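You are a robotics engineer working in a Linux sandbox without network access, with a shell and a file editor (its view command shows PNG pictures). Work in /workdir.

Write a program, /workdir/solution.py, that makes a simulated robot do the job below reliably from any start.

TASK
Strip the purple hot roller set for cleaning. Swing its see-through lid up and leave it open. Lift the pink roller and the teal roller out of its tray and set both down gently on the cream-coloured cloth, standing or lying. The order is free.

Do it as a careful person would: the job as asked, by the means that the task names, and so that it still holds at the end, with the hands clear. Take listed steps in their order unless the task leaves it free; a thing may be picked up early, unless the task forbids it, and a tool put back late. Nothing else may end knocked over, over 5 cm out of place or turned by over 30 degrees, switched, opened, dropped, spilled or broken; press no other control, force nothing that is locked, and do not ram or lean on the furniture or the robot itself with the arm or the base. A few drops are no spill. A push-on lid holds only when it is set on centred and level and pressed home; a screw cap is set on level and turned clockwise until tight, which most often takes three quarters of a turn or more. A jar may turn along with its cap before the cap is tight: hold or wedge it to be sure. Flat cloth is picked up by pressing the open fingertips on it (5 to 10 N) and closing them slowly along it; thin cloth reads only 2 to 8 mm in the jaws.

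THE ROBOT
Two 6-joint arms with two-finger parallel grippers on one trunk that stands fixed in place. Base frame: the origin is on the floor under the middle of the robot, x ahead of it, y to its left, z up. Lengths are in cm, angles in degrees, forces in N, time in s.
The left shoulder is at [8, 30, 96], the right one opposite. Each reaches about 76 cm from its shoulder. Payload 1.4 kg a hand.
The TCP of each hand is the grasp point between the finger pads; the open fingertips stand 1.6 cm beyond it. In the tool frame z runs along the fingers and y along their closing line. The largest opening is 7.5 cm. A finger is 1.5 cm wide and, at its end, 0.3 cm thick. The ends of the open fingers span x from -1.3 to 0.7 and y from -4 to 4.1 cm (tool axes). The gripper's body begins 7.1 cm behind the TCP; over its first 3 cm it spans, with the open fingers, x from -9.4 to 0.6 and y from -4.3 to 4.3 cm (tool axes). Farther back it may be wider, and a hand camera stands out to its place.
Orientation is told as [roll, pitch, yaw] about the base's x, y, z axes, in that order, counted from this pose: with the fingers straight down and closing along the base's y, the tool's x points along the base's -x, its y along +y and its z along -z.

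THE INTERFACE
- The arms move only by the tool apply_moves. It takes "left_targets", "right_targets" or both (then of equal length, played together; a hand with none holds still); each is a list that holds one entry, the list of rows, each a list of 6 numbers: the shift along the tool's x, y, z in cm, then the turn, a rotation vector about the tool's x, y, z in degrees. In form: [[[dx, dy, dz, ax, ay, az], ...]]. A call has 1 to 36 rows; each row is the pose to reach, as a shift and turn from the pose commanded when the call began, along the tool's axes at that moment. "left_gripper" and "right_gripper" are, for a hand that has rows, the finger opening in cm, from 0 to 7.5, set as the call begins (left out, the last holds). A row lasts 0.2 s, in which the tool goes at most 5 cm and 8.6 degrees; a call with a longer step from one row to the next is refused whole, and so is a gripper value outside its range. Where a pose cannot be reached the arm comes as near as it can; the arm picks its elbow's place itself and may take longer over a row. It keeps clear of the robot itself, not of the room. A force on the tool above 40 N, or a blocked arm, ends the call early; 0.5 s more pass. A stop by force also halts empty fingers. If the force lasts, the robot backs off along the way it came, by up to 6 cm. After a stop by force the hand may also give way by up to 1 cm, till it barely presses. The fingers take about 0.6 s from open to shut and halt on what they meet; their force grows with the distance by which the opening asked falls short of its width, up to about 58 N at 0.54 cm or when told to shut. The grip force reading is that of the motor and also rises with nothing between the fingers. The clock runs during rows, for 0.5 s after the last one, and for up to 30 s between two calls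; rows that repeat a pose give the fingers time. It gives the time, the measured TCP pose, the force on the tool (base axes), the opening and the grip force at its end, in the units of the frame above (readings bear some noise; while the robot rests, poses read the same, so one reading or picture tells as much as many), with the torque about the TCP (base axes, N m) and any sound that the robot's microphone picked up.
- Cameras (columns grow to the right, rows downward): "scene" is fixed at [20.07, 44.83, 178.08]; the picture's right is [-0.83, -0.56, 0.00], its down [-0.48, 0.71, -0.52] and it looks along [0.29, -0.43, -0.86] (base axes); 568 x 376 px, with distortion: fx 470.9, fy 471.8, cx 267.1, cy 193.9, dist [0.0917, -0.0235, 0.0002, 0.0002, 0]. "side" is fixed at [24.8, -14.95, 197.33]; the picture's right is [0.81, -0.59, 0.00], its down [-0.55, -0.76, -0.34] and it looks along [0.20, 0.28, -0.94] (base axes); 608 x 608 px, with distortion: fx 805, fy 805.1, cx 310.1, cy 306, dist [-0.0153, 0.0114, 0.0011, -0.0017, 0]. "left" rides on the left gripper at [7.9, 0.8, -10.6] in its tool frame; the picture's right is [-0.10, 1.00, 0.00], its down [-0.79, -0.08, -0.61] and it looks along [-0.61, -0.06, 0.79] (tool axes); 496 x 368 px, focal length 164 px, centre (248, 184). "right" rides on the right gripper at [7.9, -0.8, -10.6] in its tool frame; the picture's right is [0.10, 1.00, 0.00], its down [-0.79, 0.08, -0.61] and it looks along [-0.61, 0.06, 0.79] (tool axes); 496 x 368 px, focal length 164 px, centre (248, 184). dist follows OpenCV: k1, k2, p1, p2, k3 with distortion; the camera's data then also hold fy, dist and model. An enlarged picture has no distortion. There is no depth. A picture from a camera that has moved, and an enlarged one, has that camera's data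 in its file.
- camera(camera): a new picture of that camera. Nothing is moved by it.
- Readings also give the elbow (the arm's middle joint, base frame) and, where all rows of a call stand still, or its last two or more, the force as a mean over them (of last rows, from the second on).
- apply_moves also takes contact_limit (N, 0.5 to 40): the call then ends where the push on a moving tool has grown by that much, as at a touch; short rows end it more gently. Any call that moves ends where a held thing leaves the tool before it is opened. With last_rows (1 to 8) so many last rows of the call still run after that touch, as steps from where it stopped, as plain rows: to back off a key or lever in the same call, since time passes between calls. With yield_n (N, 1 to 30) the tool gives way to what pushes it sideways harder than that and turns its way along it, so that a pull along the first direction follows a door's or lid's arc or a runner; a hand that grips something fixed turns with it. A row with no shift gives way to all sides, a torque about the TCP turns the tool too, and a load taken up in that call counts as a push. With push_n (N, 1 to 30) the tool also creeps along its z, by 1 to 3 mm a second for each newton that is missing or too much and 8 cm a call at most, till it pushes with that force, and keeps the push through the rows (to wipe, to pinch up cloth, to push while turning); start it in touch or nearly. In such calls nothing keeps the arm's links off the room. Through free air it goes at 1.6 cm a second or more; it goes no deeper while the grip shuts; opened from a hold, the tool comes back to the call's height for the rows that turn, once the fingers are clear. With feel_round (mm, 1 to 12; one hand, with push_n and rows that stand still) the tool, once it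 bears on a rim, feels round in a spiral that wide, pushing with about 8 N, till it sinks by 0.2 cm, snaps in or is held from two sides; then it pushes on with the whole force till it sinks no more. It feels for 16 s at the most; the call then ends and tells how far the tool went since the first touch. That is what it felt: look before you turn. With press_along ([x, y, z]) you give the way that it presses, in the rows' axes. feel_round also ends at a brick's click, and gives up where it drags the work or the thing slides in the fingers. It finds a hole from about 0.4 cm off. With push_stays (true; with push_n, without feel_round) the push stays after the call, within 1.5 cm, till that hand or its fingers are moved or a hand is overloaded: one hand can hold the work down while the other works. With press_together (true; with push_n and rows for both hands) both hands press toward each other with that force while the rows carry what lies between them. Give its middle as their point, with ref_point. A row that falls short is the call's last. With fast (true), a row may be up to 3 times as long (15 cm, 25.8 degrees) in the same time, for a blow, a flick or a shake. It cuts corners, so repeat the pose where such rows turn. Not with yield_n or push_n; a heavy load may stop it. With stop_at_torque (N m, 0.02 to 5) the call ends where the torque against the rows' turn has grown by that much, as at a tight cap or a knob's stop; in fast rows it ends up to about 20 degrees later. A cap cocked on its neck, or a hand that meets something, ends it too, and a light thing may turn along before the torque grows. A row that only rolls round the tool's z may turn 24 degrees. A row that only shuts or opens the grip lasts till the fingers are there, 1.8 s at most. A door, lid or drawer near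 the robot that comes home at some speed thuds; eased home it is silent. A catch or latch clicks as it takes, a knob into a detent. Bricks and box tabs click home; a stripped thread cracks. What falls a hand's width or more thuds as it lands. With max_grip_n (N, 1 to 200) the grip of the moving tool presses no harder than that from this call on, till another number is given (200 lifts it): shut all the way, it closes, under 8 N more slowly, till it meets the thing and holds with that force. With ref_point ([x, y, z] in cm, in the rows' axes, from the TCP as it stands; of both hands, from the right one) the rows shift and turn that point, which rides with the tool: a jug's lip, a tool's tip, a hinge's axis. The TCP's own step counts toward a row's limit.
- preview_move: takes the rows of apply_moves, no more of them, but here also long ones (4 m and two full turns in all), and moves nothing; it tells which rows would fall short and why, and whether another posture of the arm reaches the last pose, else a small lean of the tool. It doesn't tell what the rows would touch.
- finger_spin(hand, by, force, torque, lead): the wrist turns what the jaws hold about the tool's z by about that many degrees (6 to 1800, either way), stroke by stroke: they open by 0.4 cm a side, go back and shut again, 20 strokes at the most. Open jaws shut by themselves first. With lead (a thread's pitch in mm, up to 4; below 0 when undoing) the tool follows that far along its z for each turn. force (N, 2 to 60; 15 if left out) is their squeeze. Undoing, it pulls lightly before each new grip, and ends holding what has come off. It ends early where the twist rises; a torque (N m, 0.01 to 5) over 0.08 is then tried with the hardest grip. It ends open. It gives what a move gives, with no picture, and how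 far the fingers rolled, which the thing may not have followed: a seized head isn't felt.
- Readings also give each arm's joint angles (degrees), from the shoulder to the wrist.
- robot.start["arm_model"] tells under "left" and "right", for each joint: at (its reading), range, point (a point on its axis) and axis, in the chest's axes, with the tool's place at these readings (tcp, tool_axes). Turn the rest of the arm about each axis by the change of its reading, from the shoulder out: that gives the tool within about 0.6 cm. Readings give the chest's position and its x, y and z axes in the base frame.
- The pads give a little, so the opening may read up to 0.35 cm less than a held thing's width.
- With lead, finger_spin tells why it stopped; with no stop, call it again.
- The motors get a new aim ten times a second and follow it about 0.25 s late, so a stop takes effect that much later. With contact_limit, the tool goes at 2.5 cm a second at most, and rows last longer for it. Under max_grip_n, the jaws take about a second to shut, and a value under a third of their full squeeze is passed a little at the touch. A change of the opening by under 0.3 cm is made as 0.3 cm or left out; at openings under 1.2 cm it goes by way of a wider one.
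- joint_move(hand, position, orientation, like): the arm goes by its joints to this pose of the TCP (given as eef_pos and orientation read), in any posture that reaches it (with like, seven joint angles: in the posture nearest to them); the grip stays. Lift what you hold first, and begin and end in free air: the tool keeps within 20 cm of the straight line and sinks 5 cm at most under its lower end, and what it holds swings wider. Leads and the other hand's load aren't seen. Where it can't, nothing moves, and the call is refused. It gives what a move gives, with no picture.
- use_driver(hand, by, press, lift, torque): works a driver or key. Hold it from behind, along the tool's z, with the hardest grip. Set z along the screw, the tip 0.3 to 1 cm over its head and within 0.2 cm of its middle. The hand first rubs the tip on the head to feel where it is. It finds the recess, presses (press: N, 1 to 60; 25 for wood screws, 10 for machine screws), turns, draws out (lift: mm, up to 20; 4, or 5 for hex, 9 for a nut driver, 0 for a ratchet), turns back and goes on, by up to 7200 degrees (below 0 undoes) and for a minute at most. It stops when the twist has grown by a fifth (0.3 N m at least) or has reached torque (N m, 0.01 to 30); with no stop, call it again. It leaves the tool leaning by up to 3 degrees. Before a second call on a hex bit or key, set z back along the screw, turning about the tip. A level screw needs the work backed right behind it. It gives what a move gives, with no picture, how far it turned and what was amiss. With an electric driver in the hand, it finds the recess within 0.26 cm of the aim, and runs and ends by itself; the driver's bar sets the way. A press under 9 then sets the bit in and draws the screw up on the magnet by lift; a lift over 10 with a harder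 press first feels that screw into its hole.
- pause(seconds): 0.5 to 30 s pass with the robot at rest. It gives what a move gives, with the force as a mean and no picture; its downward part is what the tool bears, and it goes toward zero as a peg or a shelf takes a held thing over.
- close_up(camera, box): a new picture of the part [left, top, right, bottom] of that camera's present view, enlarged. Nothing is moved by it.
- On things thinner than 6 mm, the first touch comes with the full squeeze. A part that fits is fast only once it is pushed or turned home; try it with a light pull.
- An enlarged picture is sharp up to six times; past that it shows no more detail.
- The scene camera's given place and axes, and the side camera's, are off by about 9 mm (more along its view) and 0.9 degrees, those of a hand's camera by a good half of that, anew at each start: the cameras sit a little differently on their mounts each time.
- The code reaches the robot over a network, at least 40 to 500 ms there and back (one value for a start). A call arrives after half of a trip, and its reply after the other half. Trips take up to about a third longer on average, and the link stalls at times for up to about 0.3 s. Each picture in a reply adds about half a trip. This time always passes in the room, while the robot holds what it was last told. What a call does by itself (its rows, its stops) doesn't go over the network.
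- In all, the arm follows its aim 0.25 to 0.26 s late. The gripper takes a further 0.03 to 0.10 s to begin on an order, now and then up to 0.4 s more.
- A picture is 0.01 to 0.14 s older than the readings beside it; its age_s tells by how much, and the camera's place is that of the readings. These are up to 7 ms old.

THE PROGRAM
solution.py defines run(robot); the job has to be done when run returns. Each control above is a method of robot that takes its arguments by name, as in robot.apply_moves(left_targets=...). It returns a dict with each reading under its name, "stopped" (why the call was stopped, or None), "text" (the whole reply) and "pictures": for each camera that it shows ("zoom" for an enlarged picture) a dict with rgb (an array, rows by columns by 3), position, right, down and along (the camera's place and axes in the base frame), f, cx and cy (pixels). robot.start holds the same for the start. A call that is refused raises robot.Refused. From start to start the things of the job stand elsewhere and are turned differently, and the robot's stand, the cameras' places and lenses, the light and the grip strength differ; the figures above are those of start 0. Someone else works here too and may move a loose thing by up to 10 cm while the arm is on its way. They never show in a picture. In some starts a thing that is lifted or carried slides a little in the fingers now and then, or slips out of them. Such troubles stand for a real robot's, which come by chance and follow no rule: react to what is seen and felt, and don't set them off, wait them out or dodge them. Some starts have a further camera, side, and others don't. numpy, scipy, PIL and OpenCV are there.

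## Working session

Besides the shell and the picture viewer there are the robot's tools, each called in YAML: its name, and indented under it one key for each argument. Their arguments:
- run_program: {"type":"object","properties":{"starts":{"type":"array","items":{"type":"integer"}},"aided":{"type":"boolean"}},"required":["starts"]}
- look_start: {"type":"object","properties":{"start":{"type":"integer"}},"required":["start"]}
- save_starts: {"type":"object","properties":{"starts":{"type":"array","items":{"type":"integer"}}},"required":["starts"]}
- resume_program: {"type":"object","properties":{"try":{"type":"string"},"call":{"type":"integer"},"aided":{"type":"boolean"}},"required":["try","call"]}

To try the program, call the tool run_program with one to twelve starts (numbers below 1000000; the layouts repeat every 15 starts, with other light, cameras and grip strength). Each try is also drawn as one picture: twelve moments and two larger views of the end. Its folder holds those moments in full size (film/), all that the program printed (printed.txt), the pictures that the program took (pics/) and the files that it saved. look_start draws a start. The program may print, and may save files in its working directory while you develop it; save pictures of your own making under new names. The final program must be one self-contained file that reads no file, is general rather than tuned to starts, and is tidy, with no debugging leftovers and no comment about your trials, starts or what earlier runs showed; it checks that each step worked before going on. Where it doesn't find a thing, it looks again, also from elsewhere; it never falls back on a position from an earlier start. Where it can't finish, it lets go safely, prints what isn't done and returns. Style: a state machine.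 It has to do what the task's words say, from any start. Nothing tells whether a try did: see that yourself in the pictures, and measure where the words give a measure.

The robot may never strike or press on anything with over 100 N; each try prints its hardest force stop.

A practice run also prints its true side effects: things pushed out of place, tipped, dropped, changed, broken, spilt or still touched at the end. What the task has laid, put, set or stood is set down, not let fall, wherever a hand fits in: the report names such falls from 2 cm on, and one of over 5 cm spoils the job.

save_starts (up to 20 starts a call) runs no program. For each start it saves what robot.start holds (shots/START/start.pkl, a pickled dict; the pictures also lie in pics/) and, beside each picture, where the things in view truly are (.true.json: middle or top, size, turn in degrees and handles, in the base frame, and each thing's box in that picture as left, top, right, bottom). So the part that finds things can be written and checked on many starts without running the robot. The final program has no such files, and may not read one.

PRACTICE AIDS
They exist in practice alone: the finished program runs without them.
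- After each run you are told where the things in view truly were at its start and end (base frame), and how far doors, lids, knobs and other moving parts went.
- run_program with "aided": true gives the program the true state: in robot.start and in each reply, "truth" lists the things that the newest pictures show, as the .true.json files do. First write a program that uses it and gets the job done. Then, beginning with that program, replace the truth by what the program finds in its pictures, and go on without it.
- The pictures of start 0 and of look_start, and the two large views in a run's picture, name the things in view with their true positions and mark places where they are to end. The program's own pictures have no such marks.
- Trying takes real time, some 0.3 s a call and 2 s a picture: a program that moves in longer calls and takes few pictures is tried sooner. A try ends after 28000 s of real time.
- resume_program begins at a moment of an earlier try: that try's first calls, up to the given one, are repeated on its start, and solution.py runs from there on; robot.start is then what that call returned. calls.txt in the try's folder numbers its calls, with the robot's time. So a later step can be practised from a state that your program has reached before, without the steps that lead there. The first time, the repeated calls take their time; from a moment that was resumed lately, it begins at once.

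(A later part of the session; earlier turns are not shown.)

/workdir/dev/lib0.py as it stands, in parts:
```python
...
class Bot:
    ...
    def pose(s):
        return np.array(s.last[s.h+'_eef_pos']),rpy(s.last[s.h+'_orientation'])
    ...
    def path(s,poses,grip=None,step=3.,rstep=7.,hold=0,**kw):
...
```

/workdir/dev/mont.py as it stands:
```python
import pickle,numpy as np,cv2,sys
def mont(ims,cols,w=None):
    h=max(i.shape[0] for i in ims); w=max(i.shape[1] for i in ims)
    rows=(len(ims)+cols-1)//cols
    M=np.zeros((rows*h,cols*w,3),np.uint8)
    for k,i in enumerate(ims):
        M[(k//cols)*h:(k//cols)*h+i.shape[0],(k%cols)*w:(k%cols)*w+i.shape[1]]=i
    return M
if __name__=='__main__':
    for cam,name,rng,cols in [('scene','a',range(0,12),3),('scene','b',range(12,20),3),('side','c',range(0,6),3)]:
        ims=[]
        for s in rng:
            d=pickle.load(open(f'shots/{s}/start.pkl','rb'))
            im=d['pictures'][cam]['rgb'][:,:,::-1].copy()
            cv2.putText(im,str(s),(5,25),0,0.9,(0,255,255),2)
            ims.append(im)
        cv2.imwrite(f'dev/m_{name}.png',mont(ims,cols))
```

View /workdir/dev/v.png

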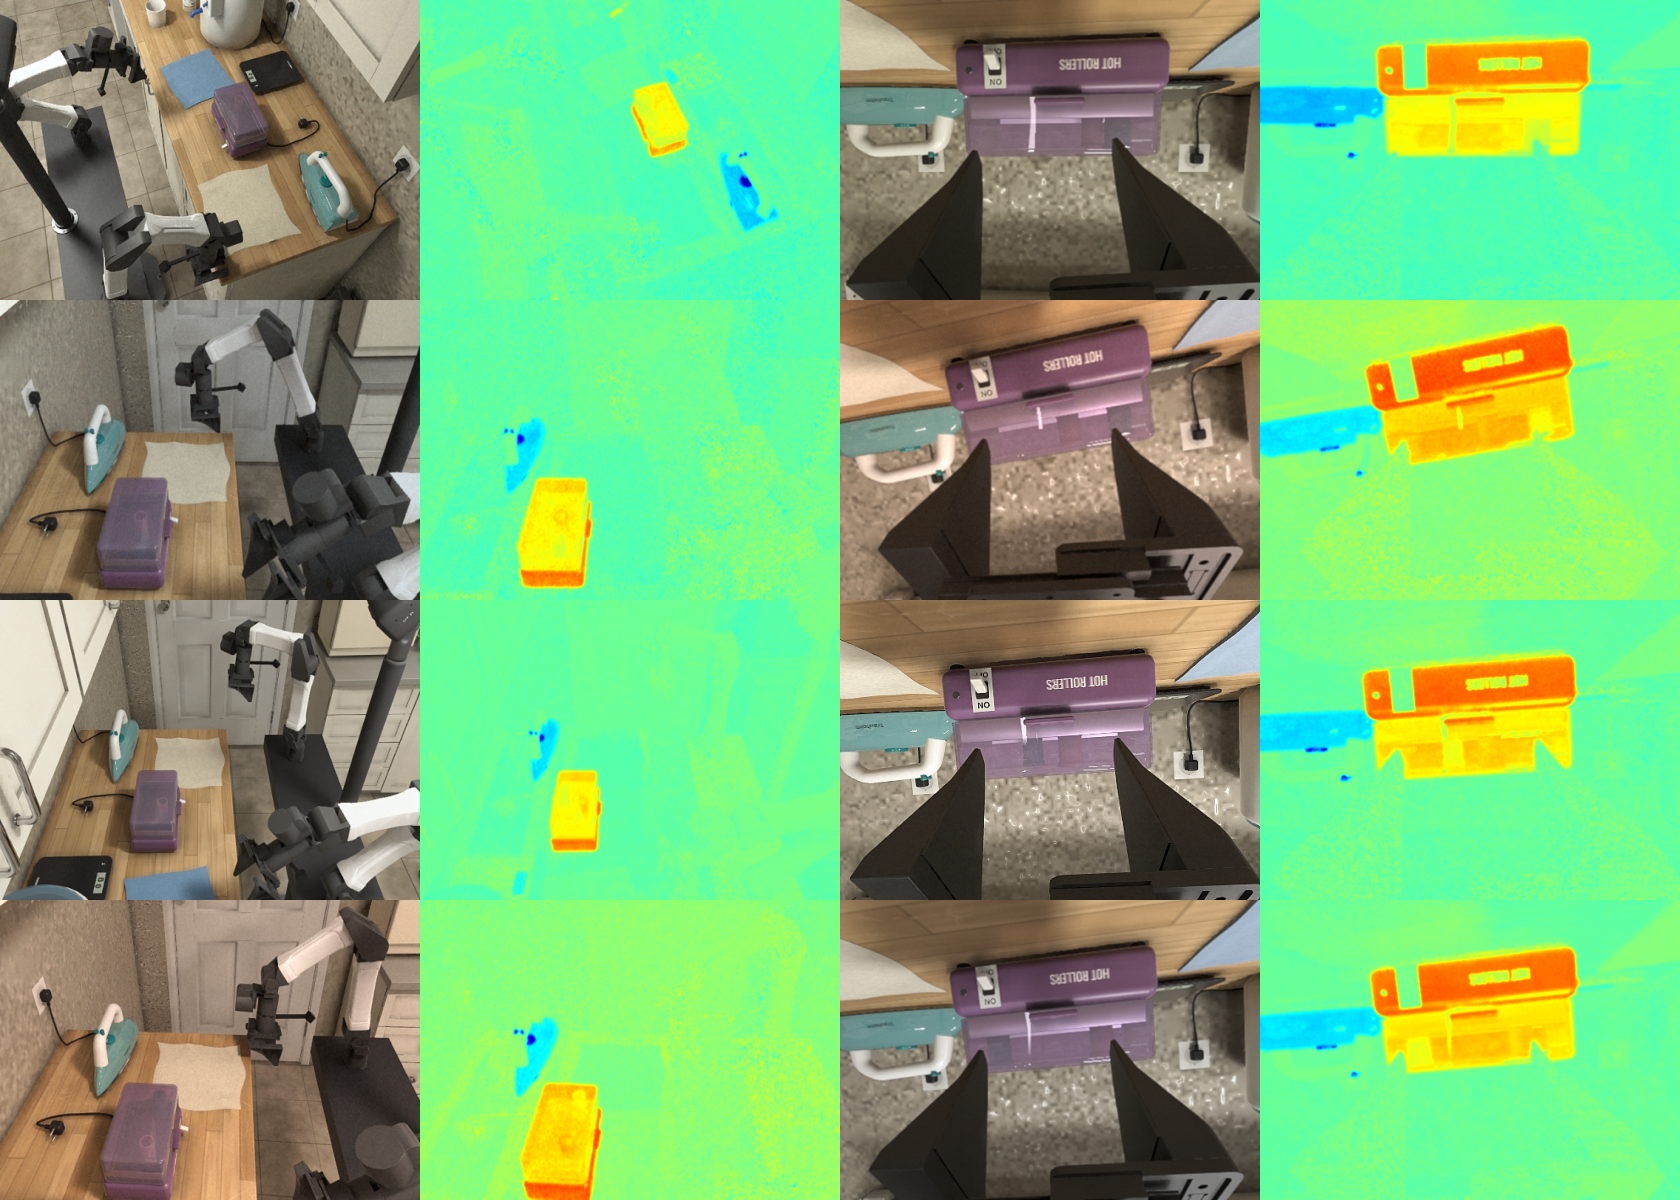

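```bash
mkdir -p /workdir/src; cd /workdir; cat > src/a_geom.py <<'E'
import itertools

import cv2
import numpy as np
from scipy.spatial.transform import Rotation

UP = np.array([0.0, 0.0, 1.0])


# ---------------------------------------------------------------- geometry

def unit(v):
    v = np.asarray(v, float)
    return v / (np.linalg.norm(v, axis=-1, keepdims=True) + 1e-12)


def turn(rotvec_deg):
    return cv2.Rodrigues(np.radians(np.asarray(rotvec_deg, float)))[0]


def rotvec(matrix):
    return Rotation.from_matrix(matrix).as_rotvec(degrees=True)


def tool_axes(roll, pitch, yaw):
    return Rotation.from_euler("xyz", [roll, pitch, yaw], degrees=True).as_matrix() @ np.diag([-1.0, 1.0, -1.0])


def heading(v):
    return float(np.degrees(np.arctan2(v[1], v[0])))


def box_points(lo, hi, radius=0.0):
    """Points whose convex hull is a box with rounded edges."""
    signs = np.array(list(itertools.product((-1, 1), repeat=3)), float)
    lo, hi = np.array(lo, float), np.array(hi, float)
    core = (lo + hi) / 2 + signs * ((hi - lo) / 2 - radius)
    if not radius:
        return core
    ways = unit([w for w in itertools.product((0, 1), repeat=3) if any(w)])
    return (core[:, None] + radius * signs[:, None] * ways).reshape(-1, 3)


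def box_distance(points, lo, hi):
    """Signed distance of points from an axis-aligned box."""
    d = np.maximum(np.array(lo) - points, points - np.array(hi))
    return np.linalg.norm(np.maximum(d, 0), axis=-1) + np.minimum(d.max(-1), 0)


class Pose:
    """A rigid placement: axes R (as columns) and origin p."""

    def __init__(self, p=(0, 0, 0), R=np.eye(3)):
        self.p, self.R = np.array(p, float), np.array(R, float)

    def __matmul__(self, other):
        return Pose(self.at(other.p), self.R @ other.R)

    def at(self, points):
        return np.asarray(points, float) @ self.R.T + self.p

    def local(self, points):
        return (np.asarray(points, float) - self.p) @ self.R

    def inverse(self):
        return Pose(-self.R.T @ self.p, self.R.T)

    def shifted(self, shift):
        return Pose(self.p + shift, self.R)

    def nudged(self, x, about=(0, 0, 0)):
        """Shifted by x[:3] and turned by x[3:6] about a local point, both in the outer axes."""
        R = turn(x[3:6]) @ self.R
        return Pose(self.at(about) + x[:3] - R @ np.asarray(about, float), R)

    def toward(self, other, share):
        return Pose(self.p + share * (other.p - self.p), self.R @ turn(share * rotvec(self.R.T @ other.R)))


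def climb(score, start, steps, rounds=4):
    """Pattern search for a maximum; the steps are halved in each round."""
    x, steps = np.array(start, float), np.array(steps, float)
    best = score(x)
    for _ in range(rounds):
        for _ in range(25):
            origin = x
            for i, sign in itertools.product(np.flatnonzero(steps), (1, -1)):
                trial = x.copy()
                trial[i] += sign * steps[i]
                value = score(trial)
                if value > best:
                    x, best = trial, value
            if x is origin:
                break
            value = score(2 * x - origin)
            if value > best:
                x, best = 2 * x - origin, value
        steps /= 2
    return x, best


E
cat > src/b_view.py <<'E'
# ---------------------------------------------------------------- pictures

class View:
    """A picture with its camera, its colour maps and the part that the robot hides."""

    def __init__(self, picture):
        u, _, vt = np.linalg.svd(np.column_stack([picture["right"], picture["down"], picture["along"]]))
        self.pose = Pose(picture["position"], u @ vt)
        self.focal = np.array([picture["f"], picture.get("fy", picture["f"])], float)
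        self.centre = np.array([picture["cx"], picture["cy"]], float) - 0.5
        self.dist = np.array(picture["dist"], float) if picture.get("dist") is not None else np.zeros(5)
        self.rgb = cv2.GaussianBlur(np.asarray(picture["rgb"], np.float32), (0, 0), 0.9)
        self.shape = self.rgb.shape[:2]
        r, g, b = np.moveaxis(self.rgb, -1, 0)
        self.light = (r + g + b) / 3
        self.warmth = (r - b) / (r + g + b + 30)
        self.magenta = (r + b - 2 * g) / (r + g + b + 30)
        self.magenta -= np.clip(np.percentile(self.magenta, 25) + 0.005, -0.04, 0.025)
        self.hidden = np.zeros(self.shape, bool)

    def project(self, points):
        c = self.pose.local(points)
        xy = np.clip(c[..., :2] / np.maximum(c[..., 2:], 0.3), -20, 20)
        if self.dist.any():
            k1, k2, p1, p2, k3 = self.dist
            x, y = xy[..., 0], xy[..., 1]
            r2 = np.minimum(x * x + y * y, 1.0)
            k = 1 + r2 * (k1 + r2 * (k2 + r2 * k3))
            xy = np.stack([x * k + 2 * p1 * x * y + p2 * (r2 + 2 * x * x),
                           y * k + 2 * p2 * x * y + p1 * (r2 + 2 * y * y)], -1)
        return xy * self.focal + self.centre

    def rays(self, pixels):
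        xy = (np.asarray(pixels, float).reshape(-1, 2) - self.centre) / self.focal
        if self.dist.any():
            xy = cv2.undistortPoints(xy[:, None], np.eye(3), self.dist)[:, 0]
        return unit(np.c_[xy, np.ones(len(xy))] @ self.pose.R.T).reshape(np.shape(pixels)[:-1] + (3,))

    def at_height(self, pixels, z):
        rays = self.rays(pixels)
        return self.pose.p + rays * (z - self.pose.p[2]) / np.minimum(rays[..., 2:], -1e-3)

    def pixels_per_cm(self, point):
        return self.focal[0] / max(self.pose.local(point)[2], 1.0)

    def sample(self, image, pixels, outside=0.0):
        uv = np.asarray(pixels, np.float32)
        flat = uv.reshape(-1, uv.shape[-2], 2)
        values = cv2.remap(image.astype(np.float32), flat[..., 0], flat[..., 1], cv2.INTER_LINEAR,
                           borderMode=cv2.BORDER_CONSTANT, borderValue=outside)
        return values.reshape(uv.shape[:-1])

    def silhouette(self, solids, shrink=1):
        """Mask of convex solids, each given by its points."""
        mask = np.zeros((self.shape[0] // shrink, self.shape[1] // shrink), np.uint8)
        for points in solids:
            points = points[self.pose.local(points)[:, 2] > 1.0]
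            if len(points) > 2:
                corners = np.round(((self.project(points) + 0.5) / shrink - 0.5) * 8).astype(np.int32)
                cv2.fillConvexPoly(mask, cv2.convexHull(corners), 1, cv2.LINE_8, 3)
        return mask

    def coverage(self, likeness, shrink):
        """A score of solids: the likeness (-1 to 1) summed over their visible silhouette."""
        size = (self.shape[1] // shrink, self.shape[0] // shrink)
        small = cv2.resize((likeness * ~self.hidden).astype(np.float32)[:size[1] * shrink, :size[0] * shrink],
                           size, interpolation=cv2.INTER_AREA)
        return lambda solids: float((small * self.silhouette(solids, shrink)).sum()) * shrink ** 2


def fit_edges(view, channel, outline, spread, reaches, contrast, blocked=None):
    """Fit a model's outline to the edges where channel falls outward.

    outline(x) gives points, outward normals and a mask of those to use; spread is the prior's
    deviation of each parameter. Returns x, its deviation and which points met an edge or could have.
    """
    spread = np.array(spread, float)
    x = np.zeros(len(spread))
    blocked = view.hidden if blocked is None else blocked | view.hidden
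    for reach in reaches:
        points, normals, usable = outline(x)
        uv = view.project(points)
        out = unit(view.project(points + 0.05 * normals) - uv)
        offsets = np.arange(-reach - 2.0, reach + 2.1, 0.5)
        lines = uv[:, None] + offsets[:, None] * out[:, None]
        side = out[:, None, ::-1] * [1, -1]
        profile = np.mean([view.sample(channel, lines + k * side) for k in (-1.5, 0, 1.5)], 0)
        clear = view.sample(blocked, lines, 1.0) < 0.01
        clear = clear[:, :-8] & clear[:, 4:-4] & clear[:, 8:]
        fall = (profile[:, 1:-7] - profile[:, 7:-1]) * clear
        offsets = offsets[4:-4]
        peak = np.argmax(fall * np.exp(-0.5 * (offsets / (reach + 1.0)) ** 2), 1)
        near = np.abs(offsets - offsets[peak, None]) <= 1.5
        strength = fall[np.arange(len(peak)), peak]
        mass = np.maximum(fall - 0.6 * strength[:, None], 0) * near + 1e-9
        gap = (mass * offsets).sum(1) / mass.sum(1)
        usable = usable & clear[:, len(offsets) // 2]
        trust = usable * np.clip(strength / contrast - 0.4, 0, 1)
        slope = np.column_stack([((view.project(outline(x + 0.01 * s)[0]) - uv) * out).sum(1) / 0.01
                                 for s in np.diag(spread)])
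        step = np.zeros(len(x))
        for width in (reach, reach / 2, max(reach / 4, 1.0), max(reach / 4, 1.0)):
            weight = trust / (1 + ((gap - slope @ step) / width) ** 2) ** 2 / 2
            normal = slope.T @ (slope * weight[:, None]) + np.eye(len(x))
            step = np.linalg.solve(normal, slope.T @ (gap * weight) - x / spread)
        x = x + step * spread
    met = (trust > 0.3) & (np.abs(gap - slope @ step) < 2.0)
    return x, np.sqrt(np.diag(np.linalg.inv(normal))) * spread, met, usable


def blobs(mask, least):
    """Pixel coordinates of each connected part of a mask, largest first."""
    count, labels, stats, _ = cv2.connectedComponentsWithStats(mask.astype(np.uint8))
    order = sorted(range(1, count), key=lambda i: -stats[i, cv2.CC_STAT_AREA])
    return [np.argwhere(labels == i)[:, ::-1] for i in order if stats[i, cv2.CC_STAT_AREA] >= least]


E
cat > src/c_case.py <<'E'
# ---------------------------------------------------------------- the roller set

# Its own frame: origin on the counter under its middle, x toward the hinge, z up.
BODY = ((-7.0, -11.0, 0.4), (7.0, 11.0, 6.1), 1.2)
LID = ((-6.8, -10.8, 6.2), (6.7, 10.8, 13.1), 0.8)
TAB = ((-8.3, -2.5, 6.6), (-6.8, 2.5, 7.2), 0.2)
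TRAY = ((-6.2, -10.2, 6.1), (6.2, 10.2, 8.5))
SWITCH = ((-8.8, -7.6, 1.0), (-7.0, -5.4, 5.4))
PLATE = ((-7.6, 1.0), (-5.4, 5.4))
LETTERING = ((-0.1, 2.5), (6.1, 3.6))
HINGE = np.array([6.7, 0.0, 6.2])
LID_STOP = 95.0


def box_edges(lo, hi, radius, spacing=0.6):
    """Samples along the edges of a rounded box: axis point, direction, the two faces' normals, radius."""
    lo, hi, rows = np.array(lo) + radius, np.array(hi) - radius, []
    for i, j, k in ((0, 1, 2), (1, 2, 0), (2, 0, 1)):
        count = max(1, int((hi[i] - lo[i]) / spacing))
        for t, sj, sk in itertools.product((np.arange(count) + 0.5) / count, (-1, 1), (-1, 1)):
            point = np.where([(axis == j and sj > 0) or (axis == k and sk > 0) for axis in range(3)], hi, lo)
            point[i] += t * (hi[i] - lo[i])
            rows.append(np.r_[point, np.eye(3)[i], sj * np.eye(3)[j], sk * np.eye(3)[k], radius])
    return np.array(rows)


def mark_edges(lo, hi, spacing=0.3):
    """Samples round a pale rectangle on the set's front, with normals that point into it."""
    rows = []
    for i in (0, 1):
        count = int((hi[i] - lo[i]) / spacing)
        for t, (level, sign) in itertools.product((np.arange(count) + 0.5) / count, ((lo, 1), (hi, -1))):
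            point = np.r_[BODY[0][0], level]
            point[1 + i] = lo[i] + t * (hi[i] - lo[i])
            rows.append(np.r_[point, np.eye(3)[1 + i], np.tile(sign * np.eye(3)[2 - i], 2), 0.0])
    return np.array(rows)


def edge_outline(edges, pose, eye):
    """Where these edges form the outline for an eye: points, outward normals and a mask."""
    point, way, a, b = edges[:, :12].reshape(-1, 4, 3).transpose(1, 0, 2)
    normal = unit(np.cross(way, point - pose.local(eye)))
    normal *= np.sign((normal * (a + b)).sum(1))[:, None]
    shown = np.minimum((normal * a).sum(1), (normal * b).sum(1)) >= 0
    return pose.at(point + edges[:, 12:] * normal), normal @ pose.R.T, shown


class Case:
    """The roller set: where it stands and how far its lid is open."""

    body_points, lid_points, tray_points = box_points(*BODY), box_points(*LID), box_points(*TRAY)
    body_edges, lid_edges, tab_edges = box_edges(*BODY), box_edges(*LID), box_edges(*TAB, 0.15)
    front_edges = np.vstack([mark_edges(*PLATE), mark_edges(*LETTERING)])

    def __init__(self, pose, angle):
        self.pose, self.angle = pose, float(angle)
        swing = turn([0, angle, 0])
        self.lid = pose @ Pose(HINGE - swing @ HINGE, swing)

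    @property
    def yaw(self):
        return heading(self.pose.R[:, 1]) - 90

    def nudged(self, x):
        return Case(self.pose.nudged(x, (-4, 0, 5)), self.angle + x[6])

    def solids(self):
        return [self.pose.at(self.body_points), self.lid.at(self.lid_points)]

    def outline(self, eye):
        parts = [edge_outline(self.body_edges, self.pose, eye), edge_outline(self.lid_edges, self.lid, eye),
                 edge_outline(self.tab_edges, self.lid, eye), edge_outline(self.front_edges, self.pose, eye)]
        return [np.concatenate(column) for column in zip(*parts)]

    def distance(self, points):
        """Distance of points from the set; the open tray is hollow."""
        here, at_lid = self.pose.local(points), self.lid.local(points)
        walls = np.maximum(box_distance(here, *TRAY), -0.2 - box_distance(here[..., :2], TRAY[0][:2], TRAY[1][:2]))
        return np.min([box_distance(here, *BODY[:2]), box_distance(here, *SWITCH), walls,
                       box_distance(at_lid, *LID[:2]), box_distance(at_lid, *TAB[:2])], 0)


def purple(view):
    return np.clip((view.magenta - 0.055) / 0.03, -1, 1)


def refine_case(view, case, spread):
    """Fit the set's edges; returns the set, the deviations and the share of edges that were met."""
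    eye, scale = view.pose.p, view.pixels_per_cm(case.pose.at((-4, 0, 5)))
    body, lid = np.cumsum([len(Case.body_edges), len(Case.lid_edges)])
    part = np.searchsorted([body, lid, lid + len(Case.tab_edges)], np.arange(len(case.outline(eye)[0])), "right")
    facing = unit(case.pose.local(eye) - (-7, 0, 3))[0] < -0.5 and scale > 6
    over_body = view.silhouette(case.solids()[:1])

    def outline(x):
        points, normals, shown = case.nudged(x).outline(eye)
        beyond = view.project(points + 0.4 * normals)[None]
        shown &= np.choose(part, [True, view.sample(over_body, beyond)[0] < 0.5, facing, facing])
        return points, normals, shown

    reaches = [max(3.0, np.round(scale * cm)) for cm in (0.7, 0.5, 0.3, 0.2, 0.2)]
    x, deviation, met, usable = fit_edges(view, view.magenta, outline, spread, reaches, 0.04)
    return case.nudged(x), deviation, met.sum() / max(usable.sum(), 60)


def find_case(view, guess, steps, spread):
    """Slide a guess of the set onto the purple in the picture, then fit its edges."""
    likeness = purple(view)
    patches = blobs((likeness > 0) & ~view.hidden, 150)
    if not patches:
        return None
    seen = np.vstack([patch for patch in patches if len(patch) > 0.1 * len(patches[0])])
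    middle = np.mean([solid.mean(0) for solid in guess.solids()], 0)
    shift = view.pose.p + view.rays(seen.mean(0)) * np.linalg.norm(middle - view.pose.p) - middle
    cover = view.coverage(likeness, 2)

    def score(x):
        return cover(guess.nudged(x).solids()) / len(seen) - 0.002 * np.sum((x / spread) ** 2)

    x, _ = max((climb(score, np.r_[s, 0, 0, 0, 0], steps) for s in (0 * shift, shift)), key=lambda found: found[1])
    case, deviation, share = refine_case(view, guess.nudged(x), spread)
    return (case, deviation, share) if cover(case.solids()) > 0.6 * len(seen) else None


E
cat > dev/common.py <<'E'
import glob,pickle,sys,time
import numpy as np
np.set_printoptions(precision=2,suppress=True,linewidth=220)
sys.path.insert(0,'/workdir/dev')
from mont import mont
exec(''.join(open(f).read() for f in sorted(glob.glob('/workdir/src/*.py'))),globals())
def read_pose(r,h='left'): return Pose(r[h+'_eef_pos'],tool_axes(*r[h+'_orientation']))
def true_case(log):
    for t,k,r in log:
        for x in r.get('truth',[]):
            if x['name']=='hot roller lid': return Case(Pose(np.array(x['pivot'])-HINGE),0)
def draw(view,pts,col,im=None,sc=1):
    if im is None: im=cv2.resize(np.clip(view.rgb[:,:,::-1],0,255).astype(np.uint8),None,fx=sc,fy=sc,interpolation=cv2.INTER_CUBIC)
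    for u,v in (view.project(pts)+0.5)*sc-0.5:
        if abs(u)<5000 and abs(v)<5000: cv2.circle(im,(int(round(u)),int(round(v))),1,col,-1)
    return im
E
cat > dev/t5.py <<'E'
from common import *
def fingers(w):
    out=[]
    for s in (-1,1):
        out.append(np.array([(x,s*(w/2+d),z) for z,x0,t in ((1.9,-1.1,.6),(-3.4,-5.2,2.4),(-6.4,-9.8,3.2)) for x in (x0,1.0) for d in (-.35,t)]))
    return out
ims=[];data=[]
for s in (1,3,5,6,7,8,9,10,12,14):
    log=pickle.load(open(f'runs/006_start{s}/log.pkl','rb'))
    st=log[0][2]; mount=read_pose(st).inverse()@View(st['pictures']['left']).pose
    tc=true_case(log)
    for t,k,r in log:
        if 'left_width' in r: w=r['left_width']
        if t.startswith('tab') and t.endswith('close_up'):
            v=View(r['pictures']['zoom']); tool=v.pose@mount.inverse()
            v.hidden=(v.light<75)&(v.magenta<0.05)&(cv2.dilate(v.silhouette([tool.at(f) for f in fingers(w)]),np.ones((21,21)))>0)
            v.hidden=cv2.dilate(v.hidden.astype(np.uint8),np.ones((5,5)))>0
            t0=time.time()
            f=find_case(v,tc,[1,1,1,3,3,3,0],np.array([3,3,3,5,5,5,0.3]))
            if f is None: print(s,t,None); continue
            c,dev,share=f
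            true_tool=tc.pose@c.pose.inverse()@tool
            print(s,t[:6],'dp',true_tool.p-tool.p,'dR(tool)',np.round(rotvec(tool.R.T@true_tool.R),1),'dev',dev[:6],'%.2f %.1fs'%(share,time.time()-t0))
            data.append((r['pictures']['zoom'],v.hidden,c.pose.p,c.pose.R))
            if (s,t[:4]) in((1,'tab1'),(8,'tab3'),(7,'tab6')):
                P,N,ok=c.outline(v.pose.p); ims.append(draw(v,P[ok],(0,255,0),sc=1.8))
pickle.dump(data,open('dev/fits.pkl','wb'))
cv2.imwrite('dev/v.png',mont(ims,2))
E
python3 dev/t5.py
```

```text
1 tab12: dp [-3.3   1.13 -2.23] dR(tool) [-0.2 -4.3  0.7] dev [0.08 0.05 0.03 0.24 0.45 0.43] 0.69 0.2s
1 tab11: dp [-2.85  0.43 -3.  ] dR(tool) [ 0.2 -6.8  0.6] dev [0.08 0.03 0.02 0.13 0.19 0.59] 0.87 0.2s
1 tab6:c dp [-2.36  0.18 -2.15] dR(tool) [ 0.4 -5.6 -0.2] dev [0.07 0.02 0.03 0.19 0.57 0.51] 0.66 0.2s
1 tab3:c dp [-2.23  0.22 -1.79] dR(tool) [ 0.3 -5.2  0.1] dev [0.06 0.02 0.02 0.19 0.46 0.43] 0.62 0.2s
1 tabg:c dp [-2.22  0.28 -1.8 ] dR(tool) [ 0.6 -5.4  0.4] dev [0.05 0.02 0.02 0.18 0.47 0.41] 0.62 0.2s
3 tab12: dp [-1.73  0.45 -0.22] dR(tool) [ 0.3 -6.7 -0.2] dev [0.09 0.06 0.04 0.23 0.38 0.43] 0.70 0.2s
3 tab11: dp [-1.65 -0.46 -1.85] dR(tool) [  1.3 -10.8  -3.4] dev [0.08 0.02 0.02 0.15 0.18 0.6 ] 0.82 0.2s
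3 tab6:c dp [-1.09 -0.19 -0.29] dR(tool) [ 2.1 -5.9 -3.3] dev [0.06 0.02 0.02 0.14 0.18 0.49] 0.73 0.2s
3 tab3:c dp [-0.69 -0.17 -0.22] dR(tool) [ 2.1 -7.8 -3.4] dev [0.05 0.02 0.02 0.17 0.42 0.42] 0.66 0.2s
3 tabg:c dp [-0.83 -0.11 -0.18] dR(tool) [ 2.4 -7.7 -2.9] dev [0.05 0.02 0.02 0.17 0.43 0.42] 0.61 0.2s
5 tab12: dp [-1.2   0.44 -3.8 ] dR(tool) [-4.6 -4.9  5.1] dev [0.09 0.06 0.02 0.19 0.22 0.45] 0.84 0.2s
5 tab11: dp [-0.71  0.33 -2.99] dR(tool) [-4.8 -7.4  5.8] dev [0.08 0.02 0.02 0.13 0.19 0.63] 0.86 0.2s
5 tab6:c dp [-0.31  0.19 -1.95] dR(tool) [-4.3 -4.5  4.8] dev [0.06 0.02 0.03 0.18 0.53 0.5 ] 0.65 0.2s
5 tab3:c dp [-0.17  0.19 -1.72] dR(tool) [-4.1 -4.2  5. ] dev [0.05 0.02 0.02 0.2  0.41 0.4 ] 0.63 0.3s
5 tabg:c dp [-0.17  0.19 -1.74] dR(tool) [-4.  -4.2  5.2] dev [0.05 0.02 0.02 0.17 0.41 0.42] 0.66 0.3s
6 tab12: dp [-1.87  0.36 -0.32] dR(tool) [-1.1 -4.2  0.3] dev [0.09 0.06 0.03 0.23 0.35 0.48] 0.73 0.2s
6 tab11: dp [-1.86 -0.37 -1.91] dR(tool) [ -0.3 -10.8  -1. ] dev [0.08 0.02 0.02 0.16 0.18 0.64] 0.84 0.2s
6 tab6:c dp [-1.18 -0.46 -0.17] dR(tool) [-0.3 -5.5 -1.3] dev [0.06 0.03 0.02 0.13 0.17 0.5 ] 0.72 0.2s
6 tab3:c dp [-0.84 -0.43 -0.16] dR(tool) [-0.1 -7.1 -1.4] dev [0.05 0.02 0.02 0.17 0.43 0.46] 0.65 0.2s
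6 tabg:c dp [-0.86 -0.35 -0.13] dR(tool) [ 0.1 -7.  -1.2] dev [0.05 0.02 0.02 0.18 0.45 0.46] 0.62 0.3s
7 tab12: dp [-2.31  0.93 -0.68] dR(tool) [-2.8 -3.9  5.6] dev [0.1  0.07 0.03 0.23 0.39 0.49] 0.72 0.3s
7 tab11: dp [-2.42 -0.18 -1.91] dR(tool) [ -3.2 -10.5   4.2] dev [0.08 0.03 0.02 0.15 0.19 0.65] 0.87 0.3s
7 tab6:c dp [-1.87 -0.22 -0.39] dR(tool) [-2.4 -5.9  4.1] dev [0.06 0.02 0.02 0.15 0.19 0.51] 0.77 0.2s
7 tab3:c dp [-1.8  -0.39  0.06] dR(tool) [-3.1 -3.9  3.6] dev [0.06 0.03 0.02 0.18 0.2  0.46] 0.72 0.1s
7 tabg:c dp [-1.68 -0.21 -0.35] dR(tool) [-2.5 -7.   4.2] dev [0.05 0.02 0.02 0.16 0.46 0.41] 0.64 0.1s
8 tab12: dp [-0.94  0.53 -2.63] dR(tool) [-1.7 -2.7 -1.8] dev [0.07 0.04 0.03 0.22 0.42 0.39] 0.71 0.2s
8 tab11: dp [-0.3   0.53 -3.08] dR(tool) [-1.6 -6.8 -1.3] dev [0.07 0.02 0.02 0.14 0.18 0.63] 0.87 0.2s
8 tab6:c dp [ 0.18  0.32 -2.11] dR(tool) [-1.5 -4.7 -2.3] dev [0.06 0.02 0.02 0.16 0.46 0.49] 0.71 0.2s
8 tab3:c dp [ 0.26  0.37 -1.75] dR(tool) [-1.4 -3.9 -2.3] dev [0.05 0.02 0.02 0.17 0.42 0.47] 0.67 0.2s
8 tabg:c dp [ 0.29  0.53 -1.77] dR(tool) [-0.5 -4.1 -1.6] dev [0.04 0.02 0.02 0.16 0.38 0.4 ] 0.68 0.2s
9 tab12: dp [-2.52  0.8  -1.33] dR(tool) [-1.5 -5.5  1.7] dev [0.08 0.05 0.04 0.23 0.44 0.4 ] 0.68 0.2s
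9 tab11: dp [-2.33 -0.   -2.3 ] dR(tool) [-0.6 -9.1  0.4] dev [0.08 0.03 0.02 0.14 0.18 0.62] 0.83 0.3s
9 tab6:c dp [-1.74 -0.04 -1.27] dR(tool) [-0.2 -7.2 -0. ] dev [0.07 0.02 0.03 0.18 0.56 0.52] 0.67 0.2s
9 tab3:c dp [-1.55 -0.02 -0.93] dR(tool) [-0.4 -7.3 -0. ] dev [0.05 0.02 0.02 0.17 0.44 0.45] 0.67 0.2s
9 tabg:c dp [-1.63  0.01 -0.89] dR(tool) [-0.1 -7.2  0.4] dev [0.05 0.02 0.02 0.16 0.45 0.4 ] 0.65 0.3s
10 tab12: dp [-2.1   0.78 -3.2 ] dR(tool) [-2.3 -8.   1.3] dev [0.09 0.06 0.03 0.19 0.23 0.43] 0.81 0.2s
10 tab11: dp [-1.74  0.44 -2.61] dR(tool) [-1.2 -7.9  0.6] dev [0.07 0.02 0.02 0.14 0.18 0.6 ] 0.81 0.2s
10 tab6:c dp [-1.2   0.24 -1.68] dR(tool) [-0.8 -6.2 -0. ] dev [0.07 0.02 0.03 0.18 0.54 0.51] 0.68 0.2s
10 tab3:c dp [-1.05  0.27 -1.37] dR(tool) [-0.8 -5.8  0.1] dev [0.05 0.02 0.02 0.19 0.41 0.42] 0.63 0.2s
10 tabg:c dp [-1.08  0.23 -1.36] dR(tool) [-0.8 -5.9  0.2] dev [0.05 0.02 0.02 0.17 0.43 0.41] 0.63 0.2s
12 tab12: dp [-2.33  0.28  0.26] dR(tool) [-0.6 -7.9  2.1] dev [0.08 0.05 0.04 0.23 0.36 0.36] 0.70 0.3s
12 tab11: dp [-2.78  0.13  0.84] dR(tool) [ 1.8 -4.7 -0.1] dev [0.1  0.04 0.04 0.22 0.47 0.79] 0.63 0.2s
12 tab6:c dp [-1.84 -0.4   0.24] dR(tool) [ 1.4 -8.  -0.6] dev [0.06 0.02 0.02 0.15 0.17 0.51] 0.76 0.2s
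12 tab3:c dp [-1.54 -0.37  0.36] dR(tool) [ 1.3 -9.  -0.8] dev [0.05 0.02 0.02 0.17 0.44 0.42] 0.70 0.2s
12 tabg:c dp [-1.58 -0.31  0.43] dR(tool) [ 1.5 -9.  -0.4] dev [0.05 0.02 0.02 0.17 0.45 0.44] 0.68 0.2s
14 tab12: dp [-1.92 -0.01 -2.26] dR(tool) [-2.4 -4.6  5.1] dev [0.08 0.05 0.03 0.23 0.44 0.43] 0.72 0.2s
14 tab11: dp [-1.46 -0.42 -2.52] dR(tool) [-2.5 -8.1  5. ] dev [0.07 0.02 0.02 0.16 0.19 0.59] 0.82 0.2s
14 tab6:c dp [-0.93 -0.54 -1.5 ] dR(tool) [-2.  -5.9  4.3] dev [0.07 0.02 0.03 0.2  0.57 0.51] 0.68 0.2s
14 tab3:c dp [-0.8  -0.55 -1.18] dR(tool) [-1.9 -5.5  4.6] dev [0.05 0.02 0.02 0.18 0.44 0.46] 0.62 0.2s
14 tabg:c dp [-0.86 -0.44 -1.15] dR(tool) [-1.4 -5.4  5.1] dev [0.05 0.02 0.02 0.18 0.44 0.38] 0.60 0.2s
```

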